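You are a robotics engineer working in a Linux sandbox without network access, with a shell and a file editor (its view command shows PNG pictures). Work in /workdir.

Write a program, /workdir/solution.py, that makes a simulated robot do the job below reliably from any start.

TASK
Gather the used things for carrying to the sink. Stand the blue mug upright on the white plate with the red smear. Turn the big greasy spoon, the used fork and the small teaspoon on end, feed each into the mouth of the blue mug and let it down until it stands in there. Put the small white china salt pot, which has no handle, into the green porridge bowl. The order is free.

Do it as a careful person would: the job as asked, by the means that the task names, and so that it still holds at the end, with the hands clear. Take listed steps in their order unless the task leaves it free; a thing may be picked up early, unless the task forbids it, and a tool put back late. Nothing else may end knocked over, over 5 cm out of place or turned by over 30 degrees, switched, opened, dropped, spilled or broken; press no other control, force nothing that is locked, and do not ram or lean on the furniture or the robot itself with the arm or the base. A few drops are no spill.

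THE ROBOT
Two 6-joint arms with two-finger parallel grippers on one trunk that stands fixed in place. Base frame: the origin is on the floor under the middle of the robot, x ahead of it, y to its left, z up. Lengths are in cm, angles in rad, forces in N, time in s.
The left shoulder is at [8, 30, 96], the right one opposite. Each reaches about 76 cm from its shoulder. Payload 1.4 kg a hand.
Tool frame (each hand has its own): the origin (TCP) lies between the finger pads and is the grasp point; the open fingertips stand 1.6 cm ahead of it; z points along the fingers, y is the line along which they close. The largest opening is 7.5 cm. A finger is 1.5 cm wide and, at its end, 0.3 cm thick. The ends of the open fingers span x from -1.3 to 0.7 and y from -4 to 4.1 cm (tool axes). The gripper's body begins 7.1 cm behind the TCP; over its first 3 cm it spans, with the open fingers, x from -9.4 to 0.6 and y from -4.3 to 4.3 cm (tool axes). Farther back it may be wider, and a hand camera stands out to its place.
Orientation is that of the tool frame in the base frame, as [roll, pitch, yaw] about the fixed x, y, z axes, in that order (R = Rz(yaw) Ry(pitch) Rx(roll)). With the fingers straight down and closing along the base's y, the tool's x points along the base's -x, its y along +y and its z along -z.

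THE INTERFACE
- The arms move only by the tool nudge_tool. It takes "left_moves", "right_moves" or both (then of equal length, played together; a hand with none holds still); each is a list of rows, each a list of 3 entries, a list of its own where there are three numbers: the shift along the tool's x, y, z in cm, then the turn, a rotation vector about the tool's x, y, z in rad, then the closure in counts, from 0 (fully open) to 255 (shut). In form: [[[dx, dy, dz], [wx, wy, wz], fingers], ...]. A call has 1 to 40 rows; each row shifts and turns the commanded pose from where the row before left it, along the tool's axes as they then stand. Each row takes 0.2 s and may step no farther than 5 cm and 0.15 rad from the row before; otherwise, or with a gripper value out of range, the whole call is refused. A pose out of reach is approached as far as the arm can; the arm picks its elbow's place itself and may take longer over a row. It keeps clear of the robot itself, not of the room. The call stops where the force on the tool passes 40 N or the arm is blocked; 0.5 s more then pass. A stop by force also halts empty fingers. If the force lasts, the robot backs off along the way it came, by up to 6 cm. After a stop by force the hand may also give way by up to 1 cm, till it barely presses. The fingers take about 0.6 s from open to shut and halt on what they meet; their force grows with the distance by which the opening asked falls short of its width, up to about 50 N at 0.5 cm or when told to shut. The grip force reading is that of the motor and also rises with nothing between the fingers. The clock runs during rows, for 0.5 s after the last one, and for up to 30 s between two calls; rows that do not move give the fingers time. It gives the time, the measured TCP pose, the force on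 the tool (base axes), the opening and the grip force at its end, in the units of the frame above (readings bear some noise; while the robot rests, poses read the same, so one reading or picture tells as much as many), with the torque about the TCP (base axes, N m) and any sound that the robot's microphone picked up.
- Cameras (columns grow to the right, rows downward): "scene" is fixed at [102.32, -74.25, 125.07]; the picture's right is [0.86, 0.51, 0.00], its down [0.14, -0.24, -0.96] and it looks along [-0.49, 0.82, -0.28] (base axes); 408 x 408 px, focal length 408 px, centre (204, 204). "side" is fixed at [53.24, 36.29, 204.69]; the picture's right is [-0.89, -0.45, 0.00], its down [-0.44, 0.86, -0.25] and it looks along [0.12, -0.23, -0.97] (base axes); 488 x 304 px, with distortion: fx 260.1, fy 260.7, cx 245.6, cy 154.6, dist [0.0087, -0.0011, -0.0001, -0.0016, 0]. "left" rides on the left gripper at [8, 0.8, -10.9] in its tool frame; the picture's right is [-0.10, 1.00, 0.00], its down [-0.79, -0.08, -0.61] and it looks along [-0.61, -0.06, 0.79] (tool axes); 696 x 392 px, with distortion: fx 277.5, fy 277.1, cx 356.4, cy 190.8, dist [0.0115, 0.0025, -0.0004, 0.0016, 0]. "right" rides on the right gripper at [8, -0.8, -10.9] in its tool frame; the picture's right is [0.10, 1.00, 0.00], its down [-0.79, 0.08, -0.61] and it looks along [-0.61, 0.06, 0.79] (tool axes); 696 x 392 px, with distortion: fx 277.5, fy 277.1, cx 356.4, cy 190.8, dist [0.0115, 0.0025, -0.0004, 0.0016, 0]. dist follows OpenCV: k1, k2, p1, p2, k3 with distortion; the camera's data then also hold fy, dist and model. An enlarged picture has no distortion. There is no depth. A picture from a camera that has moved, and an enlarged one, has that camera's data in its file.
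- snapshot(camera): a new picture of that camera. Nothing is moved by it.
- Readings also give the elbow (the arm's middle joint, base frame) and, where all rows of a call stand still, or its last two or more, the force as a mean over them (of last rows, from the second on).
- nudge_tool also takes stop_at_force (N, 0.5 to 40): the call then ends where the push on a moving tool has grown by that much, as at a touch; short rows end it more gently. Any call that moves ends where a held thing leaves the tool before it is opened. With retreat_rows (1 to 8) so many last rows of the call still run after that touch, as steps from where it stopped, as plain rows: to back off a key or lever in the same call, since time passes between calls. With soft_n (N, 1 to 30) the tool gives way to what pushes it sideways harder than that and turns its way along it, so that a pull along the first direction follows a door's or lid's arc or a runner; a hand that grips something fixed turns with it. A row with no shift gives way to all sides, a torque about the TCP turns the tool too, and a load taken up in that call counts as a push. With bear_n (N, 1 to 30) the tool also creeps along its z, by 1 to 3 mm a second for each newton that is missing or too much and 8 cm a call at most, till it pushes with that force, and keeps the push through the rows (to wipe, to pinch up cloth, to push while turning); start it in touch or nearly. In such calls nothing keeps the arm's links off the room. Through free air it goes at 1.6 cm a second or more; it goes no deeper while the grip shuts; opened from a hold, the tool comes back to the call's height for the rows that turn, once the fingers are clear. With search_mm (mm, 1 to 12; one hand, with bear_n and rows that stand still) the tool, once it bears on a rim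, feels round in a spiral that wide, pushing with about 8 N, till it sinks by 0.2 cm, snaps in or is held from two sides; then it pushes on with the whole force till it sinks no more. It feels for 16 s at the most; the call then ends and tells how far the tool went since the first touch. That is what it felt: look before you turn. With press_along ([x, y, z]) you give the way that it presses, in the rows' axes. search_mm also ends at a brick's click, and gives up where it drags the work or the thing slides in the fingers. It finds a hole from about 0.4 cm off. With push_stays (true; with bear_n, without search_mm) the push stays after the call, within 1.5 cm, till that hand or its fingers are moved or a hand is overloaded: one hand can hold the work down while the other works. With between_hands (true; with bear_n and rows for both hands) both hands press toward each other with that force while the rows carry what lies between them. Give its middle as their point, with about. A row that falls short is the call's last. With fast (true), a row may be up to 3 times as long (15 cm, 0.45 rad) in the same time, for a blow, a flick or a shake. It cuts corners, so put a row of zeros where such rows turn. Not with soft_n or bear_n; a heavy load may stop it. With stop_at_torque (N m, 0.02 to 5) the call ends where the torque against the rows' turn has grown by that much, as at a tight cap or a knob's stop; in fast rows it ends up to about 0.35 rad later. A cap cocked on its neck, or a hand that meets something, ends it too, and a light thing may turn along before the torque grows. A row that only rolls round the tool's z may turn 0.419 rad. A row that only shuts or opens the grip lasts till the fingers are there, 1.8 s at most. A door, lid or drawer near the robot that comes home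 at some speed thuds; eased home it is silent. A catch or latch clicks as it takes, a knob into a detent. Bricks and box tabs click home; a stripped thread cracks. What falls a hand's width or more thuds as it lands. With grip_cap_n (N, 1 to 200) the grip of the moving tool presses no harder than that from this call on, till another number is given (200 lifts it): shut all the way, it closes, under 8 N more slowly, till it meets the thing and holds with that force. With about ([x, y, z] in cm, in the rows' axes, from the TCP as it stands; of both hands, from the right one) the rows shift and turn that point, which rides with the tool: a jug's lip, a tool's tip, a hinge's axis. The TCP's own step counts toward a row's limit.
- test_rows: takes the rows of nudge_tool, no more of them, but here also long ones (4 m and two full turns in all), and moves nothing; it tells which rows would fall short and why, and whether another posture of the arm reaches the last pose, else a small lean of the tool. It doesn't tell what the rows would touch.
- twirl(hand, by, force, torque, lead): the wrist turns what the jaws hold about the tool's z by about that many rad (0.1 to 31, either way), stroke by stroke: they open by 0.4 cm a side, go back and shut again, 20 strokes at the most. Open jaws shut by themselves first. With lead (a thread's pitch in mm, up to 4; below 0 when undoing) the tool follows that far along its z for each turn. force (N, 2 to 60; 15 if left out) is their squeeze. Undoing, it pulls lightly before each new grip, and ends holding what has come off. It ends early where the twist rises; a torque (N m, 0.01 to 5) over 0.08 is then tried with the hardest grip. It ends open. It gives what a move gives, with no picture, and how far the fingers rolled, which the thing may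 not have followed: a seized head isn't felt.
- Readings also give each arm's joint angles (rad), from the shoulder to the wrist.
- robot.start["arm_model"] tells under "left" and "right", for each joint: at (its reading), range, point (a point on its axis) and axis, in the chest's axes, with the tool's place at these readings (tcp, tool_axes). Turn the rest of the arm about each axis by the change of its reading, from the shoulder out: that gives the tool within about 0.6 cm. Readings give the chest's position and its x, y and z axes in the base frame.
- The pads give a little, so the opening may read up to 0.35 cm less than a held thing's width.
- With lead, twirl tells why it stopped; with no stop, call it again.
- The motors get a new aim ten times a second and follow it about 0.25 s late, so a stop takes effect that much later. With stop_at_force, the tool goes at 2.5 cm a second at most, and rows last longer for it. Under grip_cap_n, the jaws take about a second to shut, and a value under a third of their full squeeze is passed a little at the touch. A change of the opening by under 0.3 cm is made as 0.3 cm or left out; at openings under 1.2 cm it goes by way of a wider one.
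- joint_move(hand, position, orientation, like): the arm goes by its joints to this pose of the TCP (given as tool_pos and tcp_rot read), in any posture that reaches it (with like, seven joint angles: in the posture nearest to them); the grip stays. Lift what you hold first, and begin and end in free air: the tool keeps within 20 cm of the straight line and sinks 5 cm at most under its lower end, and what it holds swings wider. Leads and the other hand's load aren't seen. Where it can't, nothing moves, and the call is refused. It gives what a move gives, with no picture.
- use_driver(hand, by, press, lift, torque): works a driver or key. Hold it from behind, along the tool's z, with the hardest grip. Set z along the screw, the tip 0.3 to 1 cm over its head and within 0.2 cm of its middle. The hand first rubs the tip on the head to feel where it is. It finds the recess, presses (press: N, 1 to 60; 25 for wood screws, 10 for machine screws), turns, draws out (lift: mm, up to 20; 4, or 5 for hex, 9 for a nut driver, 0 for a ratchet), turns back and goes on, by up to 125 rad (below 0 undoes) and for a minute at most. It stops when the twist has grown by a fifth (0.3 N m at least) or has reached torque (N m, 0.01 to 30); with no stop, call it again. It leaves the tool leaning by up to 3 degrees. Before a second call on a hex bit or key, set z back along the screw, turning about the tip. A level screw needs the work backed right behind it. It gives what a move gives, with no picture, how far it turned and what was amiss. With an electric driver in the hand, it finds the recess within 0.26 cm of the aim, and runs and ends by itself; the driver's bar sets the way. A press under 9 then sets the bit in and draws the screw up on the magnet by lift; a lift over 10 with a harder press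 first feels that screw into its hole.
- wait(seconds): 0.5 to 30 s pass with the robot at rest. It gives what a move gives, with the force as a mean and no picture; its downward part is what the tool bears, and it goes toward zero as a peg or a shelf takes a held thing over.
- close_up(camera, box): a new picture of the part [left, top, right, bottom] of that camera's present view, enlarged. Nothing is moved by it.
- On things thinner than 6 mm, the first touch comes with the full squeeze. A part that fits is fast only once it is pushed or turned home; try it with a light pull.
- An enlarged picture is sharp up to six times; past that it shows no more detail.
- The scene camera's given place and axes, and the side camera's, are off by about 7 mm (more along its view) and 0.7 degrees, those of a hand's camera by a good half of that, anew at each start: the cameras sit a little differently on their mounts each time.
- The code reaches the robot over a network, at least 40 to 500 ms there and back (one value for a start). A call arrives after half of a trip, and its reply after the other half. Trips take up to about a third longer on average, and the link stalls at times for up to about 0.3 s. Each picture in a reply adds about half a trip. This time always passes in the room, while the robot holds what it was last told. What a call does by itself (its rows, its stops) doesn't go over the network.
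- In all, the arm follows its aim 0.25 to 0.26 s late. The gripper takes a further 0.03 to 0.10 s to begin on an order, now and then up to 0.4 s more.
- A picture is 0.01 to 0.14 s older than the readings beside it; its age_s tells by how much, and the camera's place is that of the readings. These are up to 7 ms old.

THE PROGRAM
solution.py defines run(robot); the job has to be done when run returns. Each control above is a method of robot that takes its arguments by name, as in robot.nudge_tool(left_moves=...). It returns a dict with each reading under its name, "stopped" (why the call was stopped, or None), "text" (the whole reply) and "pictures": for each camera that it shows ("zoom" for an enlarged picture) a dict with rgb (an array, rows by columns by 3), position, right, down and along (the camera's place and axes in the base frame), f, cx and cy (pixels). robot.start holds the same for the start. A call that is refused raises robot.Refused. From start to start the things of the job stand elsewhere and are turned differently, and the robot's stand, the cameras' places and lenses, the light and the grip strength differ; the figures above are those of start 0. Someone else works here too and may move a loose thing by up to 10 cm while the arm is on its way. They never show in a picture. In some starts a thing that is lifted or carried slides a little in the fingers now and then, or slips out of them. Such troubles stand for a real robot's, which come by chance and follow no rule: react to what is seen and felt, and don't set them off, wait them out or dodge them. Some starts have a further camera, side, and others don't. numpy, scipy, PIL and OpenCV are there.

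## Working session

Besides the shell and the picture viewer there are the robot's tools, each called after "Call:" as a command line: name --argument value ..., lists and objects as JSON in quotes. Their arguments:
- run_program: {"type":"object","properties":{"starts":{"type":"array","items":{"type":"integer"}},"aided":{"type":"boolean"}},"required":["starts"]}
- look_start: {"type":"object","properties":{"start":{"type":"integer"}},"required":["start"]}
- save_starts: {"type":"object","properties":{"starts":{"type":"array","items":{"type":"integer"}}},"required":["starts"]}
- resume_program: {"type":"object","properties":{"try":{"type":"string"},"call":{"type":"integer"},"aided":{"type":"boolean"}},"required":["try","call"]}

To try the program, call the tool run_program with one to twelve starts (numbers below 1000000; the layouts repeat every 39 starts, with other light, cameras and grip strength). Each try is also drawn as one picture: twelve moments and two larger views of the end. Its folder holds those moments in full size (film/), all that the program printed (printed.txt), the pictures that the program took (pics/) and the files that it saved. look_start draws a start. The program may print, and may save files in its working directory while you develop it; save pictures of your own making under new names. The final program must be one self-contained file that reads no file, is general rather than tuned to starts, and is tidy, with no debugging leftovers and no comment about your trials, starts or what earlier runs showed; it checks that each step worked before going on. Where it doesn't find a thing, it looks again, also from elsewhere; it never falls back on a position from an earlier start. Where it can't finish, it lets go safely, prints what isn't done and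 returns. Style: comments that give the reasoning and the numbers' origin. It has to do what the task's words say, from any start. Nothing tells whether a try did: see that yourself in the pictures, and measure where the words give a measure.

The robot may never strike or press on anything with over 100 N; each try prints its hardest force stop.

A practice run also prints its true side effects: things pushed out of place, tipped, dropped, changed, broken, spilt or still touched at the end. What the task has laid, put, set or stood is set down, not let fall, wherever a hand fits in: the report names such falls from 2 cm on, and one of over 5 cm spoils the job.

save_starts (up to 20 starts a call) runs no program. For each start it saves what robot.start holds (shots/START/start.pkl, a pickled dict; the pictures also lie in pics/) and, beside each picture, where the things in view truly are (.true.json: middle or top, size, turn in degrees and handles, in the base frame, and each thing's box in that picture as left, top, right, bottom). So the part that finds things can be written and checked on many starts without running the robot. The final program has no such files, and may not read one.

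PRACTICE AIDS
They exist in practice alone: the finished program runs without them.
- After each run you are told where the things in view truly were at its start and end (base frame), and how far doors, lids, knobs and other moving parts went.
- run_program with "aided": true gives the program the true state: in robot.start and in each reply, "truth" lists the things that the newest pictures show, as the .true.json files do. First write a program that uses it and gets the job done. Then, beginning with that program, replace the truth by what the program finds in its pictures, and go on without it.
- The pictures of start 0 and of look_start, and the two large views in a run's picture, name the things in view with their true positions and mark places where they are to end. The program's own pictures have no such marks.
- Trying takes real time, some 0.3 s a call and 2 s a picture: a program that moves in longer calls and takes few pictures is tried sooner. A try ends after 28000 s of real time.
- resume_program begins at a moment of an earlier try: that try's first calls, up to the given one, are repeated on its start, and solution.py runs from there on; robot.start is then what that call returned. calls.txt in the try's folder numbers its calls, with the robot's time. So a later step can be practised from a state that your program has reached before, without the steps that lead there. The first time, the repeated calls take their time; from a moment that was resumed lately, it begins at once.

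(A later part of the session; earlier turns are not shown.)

```bash
cd /workdir && cat parts/70_holds.py parts/80_job.py parts/90_run.py
```

```text
# --------------------------------------------------------------------------------------------
# Ways to hold the things. Each maps points of the unit cube to tool poses and their costs.
# --------------------------------------------------------------------------------------------

def span(share, low, high):
    return low + share * (high - low)


def barrier(x):
    """A cost that is small for ample x, 1 at x = 1, and 8 where nothing is left."""
    return np.where(x > 0.25, 1 / np.maximum(x, 0.25), 8 - 16 * x)


def placed(R, tool_point, at):
    """The tool poses with the given axes that bring a point of the hand to some places."""
    return Pose(at - (R @ np.asarray(tool_point, float)[..., None])[..., 0], R)


class RimHold:
    """The mug is wider than the jaws open, so they pinch its wall, to the left or the right."""

    opening, widths, lift = 3.2, (0.1, 1.9), 3.8
    slack = [0.8, 0.5, 0.8, 0.15, 0.2, 0.15]

    @staticmethod
    def tools(thing, pose, heading, u):
        yaw, tilt, side = heading + span(u[:, 0], -1.3, 1.3), span(u[:, 1], 0.3, 1.22), np.sign(u[:, 2] - 0.5)
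        # The flat inner pad spans a chord of 3.9 cm. The flatter the hand, the less deep it dips.
        front, slope = 1.9 - 1.45 * tilt, np.tan(tilt + 0.095)
        depth = np.minimum(2.3, (3.9 - front) / slope)
        corner = vec((depth * slope - front) / 2, 3.4 * side, thing.height - depth)
        tools = standing(pose.p, pose.p[..., 2], yaw) * placed(pointing(0, tilt), [0.47, 0, 1.57], corner)
        from_handle = np.abs(wrap(yaw + side * np.pi / 2 - pose.yaw))
        return tools, (np.maximum(tilt - 0.6, 0) / 0.5) ** 2 + barrier((from_handle - 0.7) / 0.15)

    @staticmethod
    def way_out(tools):
        return 4.0 * UP


class BellyHold:
    """The pot just fits between the jaws. Above its belly they have 0.3 cm a side to spare."""

    opening, widths, lift = FULL_GAP, (5.0, 7.35), 3.0
    slack = [0.8, 0.3, 0.8, 0.1, 0.3, 0.1]

    @staticmethod
    def tools(thing, pose, heading, u):
        yaw, tilt, height = heading + span(u[:, 0], -1.3, 1.3), span(u[:, 1], 0, 1.4), span(u[:, 2], 5.6, 6.8)
        tools = standing(pose.p, pose.p[..., 2], yaw) * placed(pointing(0, tilt), [-0.1, 0, 0.9], vec(0, 0, height))
        return tools, 0.7 * u[:, 2] ** 2 + 0.2 * tilt

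    @staticmethod
    def way_out(tools):
        return 2.0 * UP - 4.0 * tools.R[..., 2]


class HandleHold:
    """Cutlery is taken across its handle, with the fingertips down on the worktop."""

    opening, widths, lift = 2.8, (0.1, 1.8), 4.0
    slack = [2.0, 0.4, 0.5, 0.12, 0.3, 0.08]
    TIPS = np.array([[x, y, z] for x, z in ((0.47, 1.57), (-0.2, 1.68), (-0.9, 1.23)) for y in (-1.5, 1.5)])

    @classmethod
    def tools(cls, thing, pose, heading, u):
        along = span(u[:, 0], -0.75, 0.25) * thing.size
        pitch, roll = span(u[:, 1], -0.9, 0.9), span(u[:, 2], -0.5, 0.5)
        R = rot(0, roll) @ pointing(np.pi * (u[:, 3] > 0.5), pitch)
        lowest = (R[:, 2] @ cls.TIPS.T).min(-1)
        # The handle comes to lie between the pads, 0.7 cm or its own height above their ends.
        point = thing.point(along)
        inward = (point[:, 2] + lowest + (R[:, 2] @ [-0.2, 0, 0]) * -1) / R[:, 2, 2]
        tools = pose * placed(R, vec(-0.2, 0, inward), point)
        # Jaws that lean sideways must still reach below the handle with the higher finger.
        bite = point[:, 2] - 1.5 * np.abs(np.sin(roll))
        return tools, barrier(bite / 0.25) + (roll / 0.35) ** 2 + (pitch / 0.9) ** 2

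    @staticmethod
    def way_out(tools):
        return 1.5 * UP - 3.0 * tools.R[..., 2]


HOLDS = {MUG: [RimHold], POT: [BellyHold], TEASPOON: [HandleHold], FORK: [HandleHold], SPOON: [HandleHold]}


# --------------------------------------------------------------------------------------------
# Planning the grasps
# --------------------------------------------------------------------------------------------

WORKABLE = 9.0  # Plans that cost more than this have a joint or a clearance at its limit.


class Planner(Workplace):
    """A plan is a point of the unit cube. Its stops are the places that the hand passes:
    each has tool poses, an opening, and the thing with its poses if that needs room too."""

    def strain(self, arm, thing, cost, stops):
        """Adds the cost of joints near their limits and of tight room to that of some plans.

        Room is costly to test, so that only the likelier plans are.
        """
        room = self.room(arm, without=thing, partner_at=[PARKED])
        solved = [arm.ik(tools) for tools, _, _ in stops]
        cost = cost + barrier(np.min([margin for _, margin in solved], 0) / 0.04)
        likely = np.argsort(cost + 2 * RANDOM.random(len(cost)))[:250]
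        hand, load = np.full((2, len(likely)), np.inf)
        for (q, _), (_, gap, poses) in zip(solved, stops):
            hand = np.minimum(hand, self.hand_room(arm, room, q[likely], gap, TIP_COUNT))
            if poses is not None:
                load = np.minimum(load, room.clearance(carry_balls(poses[likely], thing.balls), len(thing.balls)))
        total = cost + 1000
        total[likely] = cost[likely] + barrier(hand / 0.5) + barrier(load / 0.4)
        return total

    @staticmethod
    def picking(arm, thing, hold, pose, u):
        """Tool poses for taking a thing up, their costs, and the stops on the way."""
        tools, cost = hold.tools(thing, pose, bearing(pose.p - arm.base), u)
        ways = (0, hold.way_out(tools), hold.lift * UP)
        return tools, cost, [(tools.shifted(way), hold.opening, None) for way in ways]

    @staticmethod
    def lowering(hold, grasps, goals, rises):
        """The stops on the way down to some goals, and on the way out."""
        tools = goals * grasps.inv()
        stops = [(tools.shifted(way), hold.opening, None) for way in (0, hold.way_out(tools))]
        return stops + [(tools.shifted(rise * UP), hold.widths[0] + 1, goals.shifted(rise * UP)) for rise in rises]

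    def homing(self, thing, hold, grasps, u):
        """Poses for a thing in its home, their costs, and the stops on the way."""
        home = HOMES[thing]
        floor = self.poses[home].p + home.floor * UP
        across, along = span(u[:, :2], -1, 1).T
        if thing in VESSELS:
            # Leaning a little, or off the middle, brings a far home within reach.
            room, lean = (1.5, 0.08) if thing is MUG else (1.2, 0.26)
            leans = Pose.of(vec(0, 0, 0, *span(u[:, 2:4], -lean, lean).T, 0))
            goals = (leans * standing([0, 0], 0, span(u[:, 4], -4, 4))).shifted(
                floor + vec(room * across, room * along, 0.8 * thing.radius * np.sin(leans.tilt)))
            cost = across ** 2 + along ** 2 + (leans.tilt / lean) ** 2
            rises = (0.8, 4.0) if thing is MUG else (0.8, 4.0, 7.5)
        else:
            # Head down, or its weight would lever a long piece out over the rim. All lean away
            # from the robot, and each stands nearer than the last, so that they nest.
            swerve, lean = span(u[:, 2], -1.0, 1.0), span(u[:, 3], 0.1, 0.45)
            away = rot(2, bearing(floor) + swerve)
            foot = vec(-0.3 - 0.9 * len(self.in_mug) + 1.2 * along, 1.5 * across, 0)
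            goals = placed(away @ rot(1, lean + np.pi / 2) @ rot(0, span(u[:, 4], -4, 4)),
                           thing.point(thing.size), floor + (away @ foot[..., None])[..., 0])
            cost = swerve ** 2 + ((lean - 0.25) / 0.25) ** 2 + 0.7 * along ** 2
            rises = (1.6, 4.0, 7.0, 10.5)
        return goals, cost, self.lowering(hold, grasps, goals, rises)

    def direct_cost(self, arm, thing, hold, pose, u):
        """The cost of taking a thing up and straight to its home; a plan has nine numbers."""
        tools, pick_cost, pick_stops = self.picking(arm, thing, hold, pose, u[:, :4])
        _, home_cost, home_stops = self.homing(thing, hold, tools.inv() * pose, u[:, 4:])
        return self.strain(arm, thing, pick_cost + home_cost, pick_stops + home_stops)

    def plan_grasp(self, thing):
        """Arm, hold and tool pose that lead straight home, or else any that take the thing up."""
        pose, plans = self.poses[thing], []
        for hold in HOLDS[thing]:
            for arm in self.arms:
                cost, u = optimise(lambda u: self.strain(arm, thing, *self.picking(arm, thing, hold, pose, u)[1:]), 4)
                if cost < WORKABLE:
                    plans.append((cost + 5, arm, hold, u))  # Putting down and taking anew is worth 5.
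                    cost, u = optimise(lambda u: self.direct_cost(arm, thing, hold, pose, u), 9)
                    plans += [(cost, arm, hold, u[:4])] * bool(cost < WORKABLE)
            if plans and min(plan[0] for plan in plans) < 4:
                break
        if not plans:
            raise Setback(f"no hand gets at the {thing.name}")
        _, arm, hold, u = min(plans, key=lambda plan: plan[0])
        return arm, hold, self.picking(arm, thing, hold, pose, u[None])[0][0]

    def plan_slide(self, arm, thing):
        """The shortest level move after which a thing can be lifted: it may lie under the plate's rim."""
        room, pose = self.room(arm, without=thing), self.poses[thing]
        slides = vec(*grid(np.arange(-4, 4.1, 0.5), np.arange(-4, 4.1, 0.5)), 0)
        balls = carry_balls(pose.shifted(slides[:, None] + np.arange(0, 3, 0.5)[:, None] * UP), thing.balls)
        clearance = room.clearance(balls, len(thing.balls)).min(-1)
        return slides[(norm(slides) + 10 * np.maximum(0.9 - clearance, 0)).argmin()]

    def plan_homing(self, arm, guess=None):
        """Cost, plan and pose for putting a load into its home as it is held."""

        def homing(u):
            return self.homing(arm.load, arm.hold, arm.grasp, u)

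        cost, u = optimise(lambda u: self.strain(arm, arm.load, *homing(u)[1:]), 5, guess)
        return cost, u, homing(u[None])[0][0]

    def plan_rest(self, arm):
        """A pose on bare worktop for a load, from which one of the hands can take it home."""
        thing, here = arm.load, (arm.pose * arm.grasp).p
        cells = np.ones(MAP.shape[:2], bool)
        cells[tuple(map_cell(self.stone).astype(int).T[::-1])] = False
        unknown = (ndimage.distance_transform_edt(cells) / MAP_SCALE).astype(np.float32)

        def poses(u):
            return standing(here[:2] + span(u[:, :2], -30, 30), COUNTER, span(u[:, 2], -4, 4))

        def cost(u, taker):
            rests = poses(u)
            under = rests(thing.hull[::5])
            # Spots that were matched lie about 1.5 cm apart wherever the stone is bare.
            doubt = np.maximum(sample(unknown, map_cell(under)) - 1.5, 0).mean(1)
            doubt += np.maximum(self.off_stone(under).max(1) + 2, 0) + norm(rests.p - here) / 60
            total = self.strain(arm, thing, doubt, self.lowering(arm.hold, arm.grasp, rests, (0, arm.hold.lift)))
            if taker:
                likely = np.argsort(total)[:250]
                total[likely] += self.direct_cost(taker, thing, HOLDS[thing][0], rests[likely], u[likely, 3:])
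                total[np.argsort(total)[250:]] += 1000
            return total

        plans = [optimise(lambda u: cost(u, taker), 12) for taker in self.arms]
        total, u = min(plans, key=lambda plan: plan[0])
        if total > 2 * WORKABLE:
            total, u = optimise(lambda u: cost(u, None), 3)
            if total > WORKABLE:
                raise Setback(f"there is no place to put the {thing.name} down")
        return poses(u[None])[0]


# --------------------------------------------------------------------------------------------
# The job
# --------------------------------------------------------------------------------------------

TRIES = 6  # For each thing.


def at_rest(thing, pose):
    """Where a piece let go in the mug comes to rest.

    It falls on the way that it leans, and its foot slides to the opposite wall, which makes it
    lean by 30 degrees.
    """
    foot = pose(thing.point(thing.size)[None])[0]
    shaft = pose.p - foot
    way, fall = rot(2, bearing(shaft)), np.pi / 6 - np.arctan2(norm(shaft[:2]), shaft[2])
    return Pose(way @ [-2.8, 0, MUG.floor], way @ rot(1, fall) @ way.T) * pose.shifted(-foot)


class Job(Planner):
    def is_home(self, thing):
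        if thing in CUTLERY:
            return thing in self.in_mug
        known, home = self.known(), HOMES[thing]
        return (thing in known and home in known
                and norm((known[thing].p - known[home].p)[:2]) < home.radius - thing.radius - 0.3)

    def pick_up(self, arm, thing, hold, tool):
        pose = self.poses[thing]
        before = arm.ik(tool.shifted(hold.way_out(tool)))[0]
        self.watch(arm, [before], pose(thing.hull))
        arm.open_to(hold.opening)
        self.travel(arm, before)
        self.confirm(thing, self.glance(pose(thing.hull)))
        seen = self.poses[thing]
        tool = seen * pose.inv() * tool if thing in CUTLERY else tool.shifted(seen.p - pose.p)
        arm.settle(tool.shifted(hold.way_out(tool)), 0.35)
        slide = self.plan_slide(arm, thing)
        self.missing.add(thing)  # From here on a mishap may shift it.
        if thing in VESSELS:
            arm.move(tool)
            arm.open_to(0)
        else:
            arm.move(tool.shifted(1.2 * UP))
            arm.touch_down(2, 1.2, then=[1.8, 1.8, 1.8, 0, 0, 0, 0])
        if not hold.widths[0] < arm.gap < hold.widths[1]:
            arm.open_to(hold.opening)
            arm.glide(arm.pose.shifted(hold.way_out(tool)))
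            raise Setback(f"the {thing.name} is not between the jaws")
        arm.load, arm.hold, arm.grasp = thing, hold, arm.pose.inv() * self.poses.pop(thing)
        self.missing.discard(thing)
        if slide.any():
            arm.move(arm.pose.shifted(slide + 0.3 * UP), 0.3)
        arm.move(tool.shifted(slide + hold.lift * UP), 0.4)  # The load makes the arm sag by over 1 cm.
        self.measure_load(arm, self.glance((arm.pose * arm.grasp)(thing.hull)))

    def measure_load(self, arm, views):
        """Finds how the load sits in the jaws; it may have slid or turned in them."""
        for wider in (1, 2.5):
            pose = fit_outline(arm.load, arm.pose * arm.grasp, views, wider * np.array(arm.hold.slack), arm.pose)[0]
            if presence(arm.load, pose, views) > SURE:
                arm.grasp = arm.pose.inv() * pose
                return
        raise Setback(f"the {arm.load.name} cannot be made out in the hand")

    def set_down(self, arm, goal, feel, short):
        """Lowers the load, the last `feel` cm by touch. It may come to bear up to `short` too high."""
        thing, hold = arm.load, arm.hold
        above = arm.pose
        arm.move(goal.shifted(feel * UP) * arm.grasp.inv())
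        for force in (3, 4) if thing is MUG else (1, 2):  # The mug weighs about 3 N.
            arm.touch_down(force, feel)
            feel = (arm.pose * arm.grasp).p[2] - goal.p[2]
            if feel < 0.7:
                break
        if feel > short:
            arm.glide(above)
            raise Setback(f"the {thing.name} does not go down far enough")
        pose, arm.load = arm.pose * arm.grasp, None
        self.poses[thing] = standing(pose.p, goal.p[2], pose.yaw)
        self.missing.add(thing)
        arm.open_to(hold.opening)
        arm.glide(arm.pose.shifted(hold.way_out(arm.pose)), 1.0)
        self.missing.discard(thing)
        return pose

    def lay_aside(self, arm):
        thing, goal = arm.load, self.plan_rest(arm)
        above = goal.shifted(arm.hold.lift * UP)
        self.watch(arm, [arm.ik(above * arm.grasp.inv())[0]], goal(thing.hull))
        self.carry(arm, above)
        self.set_down(arm, goal, 1.5, 2.0)
        self.confirm(thing, self.glance(goal(thing.hull)))

    def put_in(self, arm):
        thing, home = arm.load, HOMES[arm.load]
        rise = (home.height - home.floor + 2.5) * UP
        cost, plan, goal = self.plan_homing(arm)
        for look in range(3):
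            if cost > WORKABLE:
                return self.lay_aside(arm)
            above = goal.shifted(rise)
            scene = np.vstack([self.poses[home](home.hull), above(thing.hull)])
            if look == 0:
                self.watch(arm, [arm.ik(pose * arm.grasp.inv())[0] for pose in (goal, above)], scene)
            self.carry(arm, above)
            arm.settle(above * arm.grasp.inv(), 0.35)
            views = self.glance(scene)
            self.confirm(home, views)
            self.measure_load(arm, views)
            cost, plan, goal = self.plan_homing(arm, plan)
            if cost < WORKABLE and norm(goal.shifted(rise)(thing.hull) - (arm.pose * arm.grasp)(thing.hull)).max() < 1.5:
                break
        else:
            raise Setback(f"the {thing.name} does not stay put in the hand")
        arm.settle(goal.shifted(rise) * arm.grasp.inv())
        if thing in VESSELS:
            self.set_down(arm, goal, 1.3, 1.5)
            self.poses[thing] = standing(self.poses[thing].p, self.poses[home].p[2] + home.floor, self.poses[thing].yaw)
            self.confirm(thing, self.glance(goal(thing.hull)))
        else:
            # The head may come to bear on the heads of the pieces that are in already.
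            pose = self.set_down(arm, goal, 7.0, 3.5)
            del self.poses[thing]
            self.in_mug[thing] = at_rest(thing, self.poses[MUG].inv() * pose)
            self.confirm(MUG, self.glance(np.vstack([self.poses[MUG](MUG.hull), goal(thing.hull)])))

    def bring(self, thing):
        """One try at bringing a thing home, or at least nearer to that."""
        for each in (HOMES[thing], thing):
            if each in self.missing:
                self.seek(each)
        if not self.is_home(thing):
            arm = next((arm for arm in self.arms if arm.load is thing), None)
            if arm is None:
                arm, hold, tool = self.plan_grasp(thing)
                self.pick_up(arm, thing, hold, tool)
            self.put_in(arm)

    def recover(self):
        """After a setback: notes a load that has slipped out."""
        for arm in self.arms:
            if arm.load:
                arm.open_to(0)
                if arm.gap < arm.hold.widths[0]:
                    self.poses[arm.load] = standing((arm.pose * arm.grasp).p)
                    self.missing.add(arm.load)
                    arm.load = None

    def attempt(self, step, *arguments):
        try:
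            step(*arguments)
            return True
        except Setback as setback:
            print(f"Setback: {setback}.")
            return False

    def work(self):
        tries = dict.fromkeys(HOMES, TRIES)
        while todo := [thing for thing in HOMES if tries[thing] and not self.is_home(thing)]:
            thing = next((arm.load for arm in self.arms if arm.load), todo[0])
            tries[thing] -= 1
            if not self.attempt(self.bring, thing):
                self.attempt(self.recover)
            if not tries[thing] and any(arm.load for arm in self.arms):
                break
        for arm in self.arms:
            if arm.load:
                self.attempt(self.lay_aside, arm)
            self.attempt(self.withdraw, arm)


def run(robot):
    job = Job(robot)
    if job.attempt(job.survey) or job.attempt(job.survey):
        job.work()
    for thing, home in HOMES.items():
        if not job.is_home(thing):
            print(f"Not done: the {thing.name} has not been put {'on' if home is PLATE else 'into'} the {home.name}.")
```

```bash
cd /workdir && cat dev/build.sh dev/wrap.py dev/lg dev/moved.py dev/rp.py dev/t_plan.py dev/sub.py; ls runs/012* | head -50
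```

```text
#!/bin/bash
# build.sh [experiment file]: joins the parts; with an experiment, adds the recorder and it
cd /workdir
cat parts/*.py > dev/sol.py
if [ -n "$1" ]; then cat parts/*.py dev/wrap.py dev/$1 > solution.py; else cp dev/sol.py solution.py; fi


# ======== development wrapper ========
import pickle, time, traceback, os
LOG = open('log.txt', 'w', buffering=1)
np.set_printoptions(suppress=True, linewidth=200)
def log(*a):
    print(*[np.round(x, 2) if isinstance(x, (float, np.ndarray, np.floating)) else x for x in a], file=LOG)
class Recorder:
    def __init__(self, robot, drop=(), start=None, offset=0):
        self.robot, self.Refused, self.tape, self.truth, self.offset = robot, robot.Refused, [], {}, offset
        start = start or robot.start
        self.start = dict(start, offset=offset); self.start['pictures'] = {k: v for k, v in start['pictures'].items() if k not in drop}
        self.note(robot.start)
    def note(self, r):
        for t in r.get('truth') or []: self.truth[t['name']] = t
    def __getattr__(self, name):
        def call(**k):
            try: r = getattr(self.robot, name)(**k)
            except self.Refused as e:
                log('   REFUSED', name, e); self.tape.append((name, k, {})); raise
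            self.tape.append((name, k, r)); self.note(r)
            odd = [l[:150] for l in r['text'].split('\n') if ':' not in l[:24] and 'joints allow' not in l and name == 'nudge_tool']
            if odd or r['stopped']: log('   !!', self.n(), r['stopped'], odd)
            return r
        return call
    def n(self): return len(self.tape) + self.offset
    def save(self):
        for _, _, r in self.tape:
            for p in r.get('pictures', {}).values(): p['rgb'] = cv2.imencode('.png', p['rgb'])[1]
        pickle.dump((self.start, self.tape), open('tape.pkl', 'wb'))
ALL = {t.name: t for t in VESSELS + CUTLERY}
NAMES = {MUG:'used mug',PLATE:'used side plate',BOWL:'porridge bowl',POT:'china salt pot',COFFEE:'mug of coffee',SPOON:'greasy spoon',FORK:'used fork',TEASPOON:'teaspoon'}
def ps(p): return '[%.2f %.2f %.2f y%.0f t%.1f]' % (*p.p, np.degrees(p.yaw), np.degrees(p.tilt))
def fmt(x):
    if isinstance(x, Pose): return ps(x) if x.p.ndim == 1 else 'poses'
    if hasattr(x, 'name'): return x.name
    if isinstance(x, type): return x.__name__
    if isinstance(x, (tuple, list)): return '(' + ' '.join(fmt(y) for y in x[:6]) + ')'
    if isinstance(x, dict): return '{' + ' '.join(fmt(k) + ':' + fmt(v) for k, v in x.items()) + '}'
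    if isinstance(x, (float, np.floating)): return '%.2f' % x
    if isinstance(x, np.ndarray): return str(np.round(x, 2)) if x.size < 10 else 'arr'
    if isinstance(x, View): return x.source.name[:2]
    if isinstance(x, (int, str, bool, np.bool_)) or x is None: return str(x)
    return type(x).__name__
DEPTH = [0]; REC = [None]
def traced(cls, *names, after=None):
    for name in names:
        def make(f, name):
            def g(self, *a, **k):
                d = '  ' * DEPTH[0]; DEPTH[0] += 1; n0 = REC[0].n()
                try: r = f(self, *a, **k)
                except Setback as e:
                    log(d + '%d %s%s SETBACK %s' % (n0, name, fmt(a), e)); raise
                finally: DEPTH[0] -= 1
                log(d + '%d-%d %s%s%s %s' % (n0, REC[0].n(), name, fmt(a), '' if r is None else ' -> ' + fmt(r), after(self, *a) if after else ''))
                return r
            return g
        if hasattr(cls, name): setattr(cls, name, make(getattr(cls, name), name))
def checkpoint(w, tag=''):
    skip = ('link', 'arms', 'cameras', 'places')
    def enc(x):
        if isinstance(x, Pose): return ('P', np.array(x.p), np.array(x.R))
        if isinstance(x, (Vessel, Cutlery)): return ('T', x.name)
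        if isinstance(x, type): return ('C', x.__name__)
        if isinstance(x, dict): return ('D', [(enc(k), enc(v)) for k, v in x.items()])
        if isinstance(x, (list, set)): return ('L' if isinstance(x, list) else 'S', [enc(v) for v in x])
        return ('V', x)
    st = dict(w=enc({k: v for k, v in vars(w).items() if k not in skip}), start=REC[0].start, n=REC[0].n(), readings={k: v for k, v in w.link.readings.items() if k != 'pictures'},
              src={s.name: enc({k: v for k, v in vars(s).items() if k not in ('link', 'overview')}) for s in w.arms + w.cameras})
    pickle.dump(st, open('ck_%d.pkl' % REC[0].n(), 'wb')); log('CHECKPOINT', REC[0].n(), tag)
def restore(robot, path):
    st = pickle.load(open(path, 'rb'))
    def dec(x):
        return {'P': lambda: Pose(x[1], x[2]), 'T': lambda: ALL[x[1]], 'C': lambda: globals()[x[1]], 'D': lambda: {dec(k): dec(v) for k, v in x[1]}, 'L': lambda: [dec(v) for v in x[1]], 'S': lambda: {dec(v) for v in x[1]}, 'V': lambda: x[1]}[x[0]]()
    REC[0] = rec = Recorder(robot, start=st['start'], offset=st['n']); w = Job(rec); vars(w).update(dec(st['w']))
    for s in w.arms + w.cameras: vars(s).update(dec(st['src'][s.name]))
    w.link.readings = st['readings']
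    return w
MID = {MUG: (1.9, 0, 4.72), COFFEE: (1.9, 0, 4.72), PLATE: (0, 0, 1), BOWL: (0, 0, 3.4), POT: (0, 0, 3.7), FORK: (0, 0, 1.1), SPOON: (0, 0, .9), TEASPOON: (0, 0, .7)}
def truth_of(thing, pose=None):
    t = REC[0].truth.get(NAMES[thing])
    if t and pose: return 'ERR %s y%s t%s' % ((pose(np.array([MID[thing]]))[0] - t['centre']).round(1), t['yaw'], t.get('tilt'))
    return '' if not t else 'TRUE %s y%s t%s' % (t['centre'], t['yaw'], t.get('tilt'))
traced(Arm, 'touch_down', after=lambda s, *a: 'at %s gap %.2f' % (ps(s.pose), s.gap))
traced(Arm, 'settle', after=lambda s, goal, *a: 'off %s %.1f' % ((s.pose.p - goal.p).round(2), np.degrees(norm((s.pose.inv() * goal).turn()))))
traced(Job, 'plan_grasp', 'plan_slide', 'plan_rest', 'pick_up', 'put_in', 'lay_aside', 'seek', 'watch', 'withdraw', 'recover')
traced(Job, 'plan_homing')
traced(Job, 'survey', after=lambda s: fmt(s.poses) + ' missing ' + fmt(list(s.missing)))
traced(Job, 'set_down', after=lambda s, arm, *a: 'gap %.2f' % arm.gap)
LAST = [0]
def _presence(shape, pose, views, f=presence):
    LAST[0] = r = f(shape, pose, views)
    if not QUIET[0]: log('  ' * DEPTH[0] + 'presence', shape.name, ps(pose), r, ' '.join('%s:%.2f' % (v.source.name[:2], f(shape, pose, [v])) for v in views) if len(views) < 5 else '', truth_of(shape, pose))
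    return r
presence = _presence; QUIET = [0]
traced(Job, 'measure_load', after=lambda s, arm, v: 'grasp p%s r%s gap %.2f' % (arm.grasp.p.round(2), np.degrees(arm.grasp.turn()).round(), arm.gap))
def _bring(self, thing, f=Job.bring):
    checkpoint(self, thing.name); f(self, thing)
    log('BROUGHT', thing.name, self.is_home(thing), 't', self.link.readings['t'], truth_of(thing), *[(t.name, ps(self.poses[MUG] * p), truth_of(t, self.poses[MUG] * p)) for t, p in self.in_mug.items()])
Job.bring = _bring
_print = print
def print(*a, **k):
    _print(*a, **k)
    if not k: _print('PRINT', *a, file=LOG)
_run = run
def run(robot):
    t0 = time.time()
    try:
        if RESUME: restore(robot, RESUME).work()
        else:
            REC[0] = Recorder(robot, drop=DROP); _run(REC[0])
    except Exception:
        log(traceback.format_exc()); _print('CRASH')
    log('END', REC[0].n(), 'calls', time.time() - t0, 's real', time.process_time(), 's cpu'); REC[0].save()
RESUME, DROP = None, ()
#!/bin/bash
# lg run from to : terse log between line numbers
sed -n "${2:-1},${3:-999}p" /workdir/runs/$1*/log.txt | grep -v -e 'watch(' -e 'CHECKPOINT' -e 'plan_slide.*\[0. 0. 0.\]' -e ' put_in(.*) $' -e ' pick_up(.*) $' ${4:+-e "$4"} | sed -E 's/settle\([^)]*\)/settle/; s/plan_homing\(([a-z]*)[^)]*\) -> \(([0-9.]*) \[[^]]*\]/plan_homing(\1) \2/; s/measure_load\([^)]*\)\)/measure_load/; s/ +/ /g' | cut -c1-200
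"""when things truly moved, and how near the arms' read poses were"""
from rp import *
d=sys.argv[1]; S,tape=load(d); last={}; lo,hi=(int(x) for x in sys.argv[2:4]) if len(sys.argv)>3 else (0,9999)
for i,(name,k,r) in enumerate(tape):
    n=i+1+S.get('offset',0)
    for t in r.get('truth') or []:
        if 'centre' not in t or t['name'] not in NAMES.values() and 'brush' not in t['name']: continue
        o=last.get(t['name'])
        if o and lo<=n<=hi and (norm(np.subtract(o['centre'],t['centre']))>0.5): print(n,name,[x for x in k if x!='box'],t['name'],o['centre'],o['yaw'],'->',t['centre'],t['yaw'],t['tilt'],'L',r.get('left_tool_pos'),'R',r.get('right_tool_pos'))
        last[t['name']]=t
"""offline replay from a checkpoint: at(d, n) gives a Job as at checkpoint <= n and the views since"""
import os,sys,glob,pickle,time
src=open('/workdir/dev/sol.py').read()+open('/workdir/dev/wrap.py').read().replace("open('log.txt', 'w', buffering=1)","open(os.devnull,'w')")
exec(compile(src,'sol.py','exec'))
np.set_printoptions(suppress=True,linewidth=200,precision=2)
_T={}
def rundir(d):
    return d if os.path.isdir(d) else glob.glob(f'/workdir/runs/{d}*')[0]
def load(d):
    if d not in _T:
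        S,tape=pickle.load(open(rundir(d)+'/tape.pkl','rb')); _T[d]=S,tape
    return _T[d]
def decoded(r):
    for p in r.get('pictures',{}).values():
        if p['rgb'].ndim<3: p['rgb']=cv2.imdecode(p['rgb'],cv2.IMREAD_COLOR)
    return r
class Player:
    class Refused(Exception): pass
    def __init__(s,S): s.start=S; s.next=None
    def snapshot(s,**k): return s.next
    def close_up(s,**k): return s.next
def job(d,n):
    cks=[int(f.split('_')[-1][:-4]) for f in glob.glob(rundir(d)+'/ck_*.pkl')]
    c=max([x for x in cks if x<=n] or [min(cks)])
    S,tape=load(d); P=Player(S); w=restore(P,rundir(d)+f'/ck_{c}.pkl'); w.link.robot=P; w.d=d
    return w
def entry(w,n):
    S,tape=load(w.d); return tape[n-1-S.get('offset',0)]
def goto(w,n):
    S,tape=load(w.d); w.truth={}
    for name,k,r in tape[:n-S.get('offset',0)]:
        if 't' in r: w.link.readings=r
        for t in r.get('truth') or []: w.truth[t['name']]=t
def view(w,n):
    goto(w,n); name,k,r=entry(w,n); w.link.robot.next=decoded(r)
    v=w.take({x.name:x for x in w.arms+w.cameras}[k['camera']],k.get('box')); v.index=n; return v
def true(w,thing):
    t=w.truth[NAMES[thing]]; a=np.radians(t['yaw']); c=np.array(t['centre'])
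    if thing in(MUG,COFFEE): c=c-1.9*np.array([np.cos(a),np.sin(a),0])
    return standing(c,90,a)
def draw(im,v,segs,col=(255,0,0),k=1):
    for a,b in v.project(segs):
        if abs(a).max()<5000 and abs(b).max()<5000: cv2.line(im,tuple(((a+.5)*k*16-8).astype(int)),tuple(((b+.5)*k*16-8).astype(int)),col,1,cv2.LINE_AA,4)
def overlay(v,items,k=1,mask=True):
    im=cv2.resize(v.rgb,None,fx=k,fy=k,interpolation=cv2.INTER_CUBIC)
    if mask:
        m=cv2.resize(v.free,None,fx=k,fy=k,interpolation=0); im[(m==0)&(cv2.dilate(m,np.ones((3,3)))>0)]=(255,0,255)
    for th,p,col in items:
        o=th.outline(p.inv()(v.pose.p[None])[0]); s=v.shows(th,p(o.mean(1))); draw(im,v,p(o[s].reshape(-1,3)).reshape(-1,2,3),col,k)
    return im
def sheet(ims,cols,name='m.png',h=392):
    ims=[cv2.resize(i,(int(i.shape[1]*h/i.shape[0]),h),interpolation=cv2.INTER_AREA) for i in ims]
    rows=[np.hstack(ims[i:i+cols]) for i in range(0,len(ims),cols)]; W=max(r.shape[1] for r in rows)
    cv2.imwrite('/workdir/dev/'+name,np.vstack([np.pad(r,((0,0),(0,W-r.shape[1]),(0,0))) for r in rows])[...,::-1])
from t_start import *
import sys
def world(s):
    S=start(s); T=truth(s); w=Job(Fake(S)); r=dict(S); w.link.readings=r
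    for a in w.arms:
        P=a.read_fk(PARKED); r[a.name+'_tool_pos']=P.p; r[a.name+'_tcp_rot']=Rotation.from_matrix(np.array(P.R)).as_euler('xyz')
    for th in VESSELS+CUTLERY:
        p=true_pose(th,T)
        if p is not None: w.poses[th]=standing(p.p,90,p.yaw); w.missing.discard(th)
    return w
if __name__=='__main__':
  for s in ([int(x) for x in sys.argv[2:]] or starts()[int(sys.argv[1])::2]):
    w=world(s); o='%2d '%s; t=time.time()
    for th in HOMES:
        if th not in w.poses or HOMES[th] not in w.poses: o+='   ?   |'; continue
        try:
            arm,hold,tool=w.plan_grasp(th); pc=0
            arm.load,arm.hold,arm.grasp=th,hold,tool.inv()*w.poses.pop(th)
            c,u,goal=w.plan_homing(arm); arm.load=None
            o+=' %s%s %4.1f t%2.0f |'%(arm.name[0],hold.__name__[0],min(c,99),np.degrees(np.pi-tool.tilt))
            if th in CUTLERY and c<9: w.in_mug[th]=at_rest(th,w.poses[MUG].inv()*goal)
        except Setback as e: o+='     none     |'; w.poses.pop(th,0)
        if th is MUG: w.poses[MUG]=standing(w.poses[PLATE].p,90.9,goal.yaw)
    print(o,'%.0fs'%(time.time()-t),flush=True)
def sub(f,a,b):
    f='/workdir/parts/'+f; s=open(f).read(); assert s.count(a)==1,(f,a,s.count(a)); open(f,'w').write(s.replace(a,b))

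def cut(f,a,b,new):
    f='/workdir/parts/'+f; s=open(f).read(); assert s.count(a)==1,(a,s.count(a)); i=s.index(a); j=s.index(b,i) if b else len(s); open(f,'w').write(s[:i]+new+s[j:])
runs/012_start41:
calls.txt
ck_130.pkl
ck_166.pkl
ck_189.pkl
ck_223.pkl
ck_254.pkl
ck_315.pkl
ck_43.pkl
ck_80.pkl
film
film.png
log.txt
pics
printed.txt
solution.py
tape.pkl

runs/012_start49:
calls.txt
ck_106.pkl
ck_46.pkl
ck_73.pkl
ck_82.pkl
ck_89.pkl
ck_96.pkl
film
film.png
log.txt
pics
printed.txt
solution.py
tape.pkl

runs/012_start50:
calls.txt
ck_126.pkl
ck_168.pkl
ck_195.pkl
ck_231.pkl
ck_268.pkl
ck_45.pkl
ck_88.pkl
film
film.png
log.txt
pics
printed.txt
solution.py
tape.pkl
```

```bash
cd /workdir && dev/lg 012_start41 1 999 settle
```

```text
 presence plate [56.01 -4.44 90.00 y0 t0.0] 0.23 sc:0.20 si:0.03 ERR [-1. 0.6 0. ] y-90.0 t0
 presence plate [56.58 -4.79 90.00 y0 t0.0] 0.63 ERR [-0.4 0.2 0. ] y-90.0 t0
 presence blue mug [64.96 -30.64 90.00 y68 t0.0] 0.63 ERR [-0.1 0.3 0. ] y73.0 t0
 presence green bowl [71.98 31.80 90.00 y0 t0.0] 0.55 ERR [-0.3 0.3 0. ] y174.0 t0
 presence salt pot [44.45 20.74 90.00 y0 t0.0] 0.7 ERR [-0.3 0.2 0. ] y-49.0 t0
 presence yellow mug [74.59 8.24 90.00 y-124 t0.0] 0.5 ERR [-0.5 0.2 0. ] y-120.0 t0
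 presence teaspoon [45.67 -39.31 90.00 y126 t0.0] 0.66 ERR [-0.3 0.3 0. ] y125.0 t0
 presence fork [53.91 14.85 90.00 y-90 t0.0] 0.52 ERR [-0.4 0.4 0. ] y-90.0 t0
 presence big spoon [51.64 -21.76 90.00 y-90 t0.0] 0.52 ERR [-0.4 0.2 0. ] y-90.0 t0
0-43 survey() {plate:[56.58 -4.79 90.00 y0 t0.0] blue mug:[64.96 -30.64 90.00 y68 t0.0] green bowl:[71.98 31.80 90.00 y0 t0.0] salt pot:[44.45 20.74 90.00 y0 t0.0] yellow mug:[74.59 8.24 90.00 y-124 t
43-43 plan_grasp(salt pot) -> (left BellyHold [43.97 21.45 96.14 y124 t115.3]) 
 presence salt pot [44.35 20.91 90.12 y0 t0.0] 0.42 sc:0.49 si:0.68 le:0.43 ri:0.23 ERR [-0.5 0.4 0.1] y-49.0 t0
 presence salt pot [43.91 21.38 92.73 y0 t5.5] 0.28 sc:0.34 si:0.64 le:0.22 ri:0.11 ERR [-0.4 0.5 0.2] y-49.0 t1
 58-58 measure_load grasp p[5.3 0.02 2.88] r[ -52. -101. 39.] gap 6.40
 58-58 plan_homing(left) 1.13 [72.03 31.85 91.23 y56 t2.7]) 
 presence green bowl [71.85 31.16 90.05 y0 t0.0] 0.38 sc:0.38 si:0.32 le:0.24 ri:0.45 ERR [-0.5 -0.3 0.1] y174.0 t0
 presence salt pot [72.12 31.94 98.78 y50 t4.0] 0.25 sc:0.41 si:0.49 le:0.19 ri:0.11 ERR [-0.5 0.3 0.2] y5.0 t3
 65-65 measure_load grasp p[6.2 0.13 3.32] r[ -47. -107. 36.] gap 5.93
 65-65 plan_homing(left) 1.34 [71.90 31.21 91.23 y56 t2.7]) 
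 73-74 touch_down(1 1.30) at [71.59 31.35 98.24 y-170 t114.6] gap 5.93
 69-76 set_down(left [71.90 31.21 91.23 y56 t2.7] 1.30 1.50) -> [72.03 31.31 91.22 y56 t2.2] gap 7.49
 presence salt pot [71.90 31.09 91.13 y56 t0.0] 0.41 sc:0.38 si:0.60 le:0.46 ri:0.25 ERR [-0.5 0.1 0.3] y11.0 t0
BROUGHT salt pot True t 150.8 TRUE [72.4, 31.0, 94.5] y11.0 t0
80-80 plan_grasp(blue mug) -> (right RimHold [64.24 -33.98 98.60 y162 t132.2]) 
 presence blue mug [64.91 -30.63 90.29 y72 t0.0] 0.36 sc:0.34 si:0.00 le:0.37 ri:0.37 ERR [-0.3 0.4 0.3] y73.0 t0
 presence blue mug [64.78 -30.60 92.73 y77 t3.2] 0.37 sc:0.39 si:0.00 le:0.22 ri:0.49 ERR [-0.5 0.4 0.3] y70.0 t1
 106-106 measure_load grasp p[6.45 3.48 5.47] r[-103. -95. 49.] gap 0.86
 106-106 plan_homing(right) 0.69 [56.56 -4.78 90.90 y109 t0.1]) 
 presence plate [56.46 -4.52 89.93 y0 t0.0] 0.5 sc:0.50 si:0.67 le:0.53 ri:0.35 ERR [-0.5 0.5 -0.1] y-90.0 t0
 presence blue mug [56.65 -4.74 94.59 y106 t2.0] 0.4 sc:0.48 si:0.00 le:0.26 ri:0.49 ERR [-0.5 0.2 0.3] y102.0 t3
 113-113 measure_load grasp p[6.21 3.57 5.43] r[-101. -99. 46.] gap 0.83
 113-113 plan_homing(right) 0.72 [56.43 -4.52 90.90 y109 t0.1]) 
 123-124 touch_down(3 1.30) at [58.09 -7.46 99.33 y-162 t131.3] gap 0.83
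 115-126 set_down(right [56.43 -4.52 90.90 y109 t0.1] 1.30 1.50) -> [57.07 -4.19 91.02 y109 t1.3] gap 3.25
 presence blue mug [57.14 -4.17 90.96 y104 t0.0] 0.37 sc:0.36 si:0.00 le:0.24 ri:0.46 ERR [-0.3 0.2 0.3] y105.0 t0
BROUGHT blue mug True t 210.9 TRUE [57.0, -2.5, 95.4] y105.0 t0
130-130 plan_grasp(fork) -> (left HandleHold [53.78 17.46 91.87 y-91 t170.2]) 
 presence fork [54.32 15.23 89.68 y-89 t0.0] 0.48 sc:0.00 si:0.62 le:0.57 ri:0.33 ERR [ 0. 0.7 -0.3] y-90.0 t0
 138-138 plan_slide(left fork) -> [0. 1. 0.] 
 141-142 touch_down(2 1.20) at [54.23 17.75 92.05 y-90 t169.8] gap 0.81
 presence fork [54.14 16.20 93.09 y-86 t10.8] 0.44 sc:0.36 si:0.39 le:0.45 ri:0.46 ERR [-0.1 0.4 -0.3] y-91.0 t1
 149-149 measure_load grasp p[2.53 0.35 2.76] r[166. -5. 23.] gap 0.81
 149-149 plan_homing(left) 1.35 [58.78 -3.67 101.14 y-151 t86.5]) 
 presence blue mug [57.13 -4.27 91.04 y112 t0.0] 0.31 sc:0.50 si:0.62 le:0.00 ri:0.12 ERR [-0.6 -0. 0.4] y105.0 t0
 presence fork [58.66 -3.91 112.13 y159 t80.0] 0.38 sc:0.41 si:0.32 le:0.54 ri:0.33 ERR [-0.1 -0.1 -0.2] y153.0 t78
 156-156 measure_load grasp p[2.75 0.15 2.9 ] r[170. -0. 13.] gap 0.81
 156-156 plan_homing(left) 1.17 [58.77 -3.78 101.14 y-151 t86.5]) 
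 159-160 touch_down(1 7.00) at [57.25 -1.90 104.96 y174 t99.5] gap 0.81
 158-162 set_down(left [58.77 -3.78 101.14 y-151 t86.5] 7.00 3.50) -> [58.82 -3.73 101.77 y-138 t88.2] gap 2.81
 presence blue mug [57.25 -4.03 90.76 y116 t0.0] 0.34 sc:0.38 si:0.51 le:0.44 ri:0.08 ERR [-0.7 0.3 0.1] y105.0 t0
BROUGHT fork True t 269.5 TRUE [59.6, -5.9, 99.4] y142.0 t61 ('fork', '[59.43 -4.21 100.24 y-169 t75.0]', 'ERR [-1.1 2.2 1.1] y142.0 t61')
166-166 plan_grasp(big spoon) -> (right HandleHold [51.54 -19.14 91.79 y-89 t169.9]) 
 presence big spoon [51.74 -21.97 90.04 y-90 t0.0] 0.46 sc:0.44 si:0.59 le:0.34 ri:0.53 ERR [-0.3 0. 0. ] y-90.0 t0
 174-174 plan_slide(right big spoon) -> [-0.5 -2. 0. ] 
 176-177 touch_down(2 1.20) at [51.72 -19.45 91.87 y-89 t169.6] gap 0.83
 presence big spoon [51.26 -23.80 93.41 y-92 t1.8] 0.42 sc:0.31 si:0.38 le:0.37 ri:0.56 ERR [-0.2 0.2 -0.2] y-92.0 t0
 186-186 measure_load grasp p[2.6 0.09 1.76] r[174. 3. -14.] gap 0.83
 186-186 plan_homing(right) 0.87 [58.78 -4.12 100.63 y173 t80.2]) 
 !! 188 stopped in row 7 (right hand): the held thing left the tool; the commanded pose is now the measured one ['stopped in row 7 (right hand): the held thing left the tool; the commanded pose is now
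186 put_in(right) SETBACK the right arm was stopped: stopped in row 7 (right hand): the held thing left the tool; the commanded pose is now the measured one
PRINT Setback: the right arm was stopped: stopped in row 7 (right hand): the held thing left the tool; the commanded pose is now the measured one.
188-189 recover() 
 189-190 withdraw(left) 
 190-191 withdraw(right) 
 presence big spoon [56.42 -19.16 90.00 y-111 t0.0] 0.51 ERR [-0.4 0.2 -0.9] y-111.0 t9
189-205 seek(big spoon) 
205-205 plan_grasp(big spoon) -> (right HandleHold [56.53 -18.07 92.00 y-108 t160.8]) 
 presence big spoon [56.68 -19.16 90.29 y-113 t0.0] 0.4 sc:0.23 si:0.45 le:0.20 ri:0.62 ERR [-0.1 0.2 -0.6] y-111.0 t9
 212-212 plan_slide(right big spoon) -> [ 3. -3. 0.] 
 214-215 touch_down(2 1.20) at [57.43 -17.96 92.10 y-110 t159.2] gap 0.16
205 pick_up(right big spoon HandleHold [56.53 -18.07 92.00 y-108 t160.8]) SETBACK the right arm cannot reach along its way
PRINT Setback: the right arm cannot reach along its way.
222-223 recover() 
 223-223 plan_homing(right) 1.25 [58.64 -3.64 100.63 y-170 t80.1]) 
 presence blue mug [57.05 -3.85 90.59 y104 t0.0] 0.42 sc:0.46 si:0.45 le:0.40 ri:0.00 ERR [-0.5 0.6 -0.1] y105.0 t0
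 presence big spoon [58.28 -4.23 111.83 y179 t76.6] 0.25 sc:0.15 si:0.22 le:0.22 ri:0.43 ERR [ 0.7 0.7 -0.6] y155.0 t102
 230-230 measure_load grasp p[1.7 0.49 1.3 ] r[170. 7. -18.] gap 0.16
 230-230 plan_homing(right) 1.71 [58.67 -3.85 100.43 y-179 t75.6]) 
 presence blue mug [57.17 -3.84 90.55 y104 t0.0] 0.45 sc:0.48 si:0.50 le:0.40 ri:0.00 ERR [-0.4 0.6 -0.1] y105.0 t0
 presence big spoon [58.43 -3.54 111.52 y-172 t70.6] 0.2 sc:0.08 si:0.06 le:0.35 ri:0.37 ERR [ 0.6 0.1 -0.8] y152.0 t93
 presence big spoon [57.71 -2.55 108.95 y179 t41.2] 0.35 sc:0.11 si:0.15 le:0.29 ri:0.50 ERR [ 0.2 0.8 -3. ] y152.0 t93
 236-236 measure_load grasp p[4.39 1.72 0.16] r[141. 10. -65.] gap 0.16
 236-236 plan_homing(right) 59.98 [60.85 -0.25 99.66 y-154 t69.6]) 
 236-236 plan_rest(right) -> [46.12 -27.03 90.00 y176 t0.0] 
 246-247 touch_down(1 1.50) at [48.56 -27.47 95.05 y-161 t125.8] gap 0.13
 247-248 touch_down(2 1.20) at [48.62 -27.48 94.97 y-161 t125.4] gap 0.13
 238-250 set_down(right [46.12 -27.03 90.00 y176 t0.0] 1.50 2.00) -> [45.96 -27.05 91.10 y176 t0.4] gap 2.81
 presence big spoon [46.28 -26.82 89.99 y170 t0.0] 0.14 sc:0.19 si:0.09 le:0.12 ri:0.14 ERR [-2.2 1.5 -0. ] y158.0 t0
 236 lay_aside(right) SETBACK the big spoon is not where it was
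223 put_in(right) SETBACK the big spoon is not where it was
PRINT Setback: the big spoon is not where it was.
254-254 recover() 
 254-255 withdraw(left) 
 255-257 withdraw(right) 
 presence big spoon [48.02 -27.91 90.00 y158 t0.0] 0.61 ERR [-0.5 0.4 0. ] y158.0 t0
254-271 seek(big spoon) 
271-271 plan_grasp(big spoon) -> (right HandleHold [50.26 -28.82 91.66 y158 t169.9]) 
 presence big spoon [48.40 -27.81 89.78 y158 t0.0] 0.44 sc:0.44 si:0.00 le:0.28 ri:0.55 ERR [-0.1 0.5 -0.2] y158.0 t0
 283-284 touch_down(2 1.20) at [50.97 -28.93 91.94 y158 t168.5] gap 0.88
 presence big spoon [47.74 -27.61 93.74 y159 t2.6] 0.41 sc:0.53 si:0.00 le:0.27 ri:0.46 ERR [-0.5 0.4 -0.1] y158.0 t1
 290-290 measure_load grasp p[ 3.47 -0.08 1.4 ] r[-176. 1. 18.] gap 0.88
 290-290 plan_homing(right) 0.86 [58.66 -4.11 100.69 y174 t80.3]) 
 presence blue mug [57.20 -3.90 90.57 y104 t0.0] 0.42 sc:0.51 si:0.45 le:0.35 ri:0.00 ERR [-0.4 0.5 -0.1] y105.0 t0
 presence big spoon [58.32 -3.96 112.22 y165 t80.8] 0.34 sc:0.42 si:0.27 le:0.34 ri:0.36 ERR [-0.4 0.3 -0.4] y172.0 t81
 298-298 measure_load grasp p[ 3.39 -0.09 1. ] r[-178. -1. 17.] gap 0.88
 298-298 plan_homing(right) 0.97 [58.69 -4.18 100.69 y174 t80.3]) 
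 308-309 touch_down(1 7.00) at [57.82 -3.79 104.53 y-50 t88.1] gap 0.88
 304-311 set_down(right [58.69 -4.18 100.69 y174 t80.3] 7.00 3.50) -> [58.86 -4.23 101.18 y168 t80.9] gap 2.78
 presence blue mug [57.21 -3.78 90.76 y108 t0.0] 0.28 sc:0.38 si:0.43 le:0.34 ri:0.16 ERR [-0.5 0.6 0.1] y105.0 t0
BROUGHT big spoon True t 545.1 TRUE [60.4, -4.7, 99.2] y162.0 t54 ('fork', '[59.34 -4.26 100.24 y-177 t75.0]', 'ERR [-1.1 2.3 1.1] y142.0 t61') ('big spoon', '[59.15 -4.11 99.86 y171 t67.9]', 'ERR [-2
315-315 plan_grasp(teaspoon) -> (right HandleHold [47.45 -41.98 91.75 y125 t167.7]) 
 presence teaspoon [45.85 -39.32 90.14 y125 t0.0] 0.5 sc:0.57 si:0.60 le:0.28 ri:0.58 ERR [-0.1 0.3 0.1] y125.0 t0
 324-325 touch_down(2 1.20) at [47.42 -42.21 92.06 y124 t167.4] gap 0.70
 presence teaspoon [45.85 -39.31 94.03 y126 t0.6] 0.52 sc:0.57 si:0.68 le:0.29 ri:0.67 ERR [-0.1 0.4 0.3] y125.0 t1
 331-331 measure_load grasp p[ 3.49 -0.09 1.09] r[-175. 1. 16.] gap 0.70
 331-331 plan_homing(right) 1.57 [57.49 -4.06 98.13 y171 t75.4]) 
 presence blue mug [57.15 -3.81 90.53 y104 t0.0] 0.4 sc:0.47 si:0.46 le:0.31 ri:0.00 ERR [-0.4 0.6 -0.2] y105.0 t0
 presence teaspoon [57.39 -3.96 109.25 y171 t74.8] 0.37 sc:0.40 si:0.34 le:0.36 ri:0.36 ERR [-0.3 0.3 -0.4] y172.0 t75
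 337-337 measure_load grasp p[ 3.69 -0.14 1.08] r[-172. 2. 17.] gap 0.70
 337-337 plan_homing(right) 1.40 [57.43 -4.10 98.13 y171 t75.4]) 
 344-345 touch_down(1 7.00) at [56.50 -4.19 102.83 y144 t92.9] gap 0.70
 345-346 touch_down(2 0.95) at [56.57 -4.15 102.13 y122 t92.1] gap 0.70
 342-348 set_down(right [57.43 -4.10 98.13 y171 t75.4] 7.00 3.50) -> [57.51 -4.25 98.39 y164 t76.5] gap 2.78
 presence blue mug [57.10 -3.83 90.57 y104 t0.0] 0.34 sc:0.42 si:0.46 le:0.34 ri:0.27 ERR [-0.5 0.6 -0.1] y105.0 t0
BROUGHT teaspoon True t 602.8 TRUE [58.5, -4.4, 97.7] y164.0 t57 ('fork', '[59.19 -4.46 100.24 y179 t75.0]', 'ERR [-1.2 2.2 1.1] y142.0 t61') ('big spoon', '[59.01 -4.31 99.86 y167 t67.9]', 'ERR [-2.1
352-353 withdraw(left) 
353-355 withdraw(right) 
END 355 calls 1337.17 s real 111.04 s cpu
```

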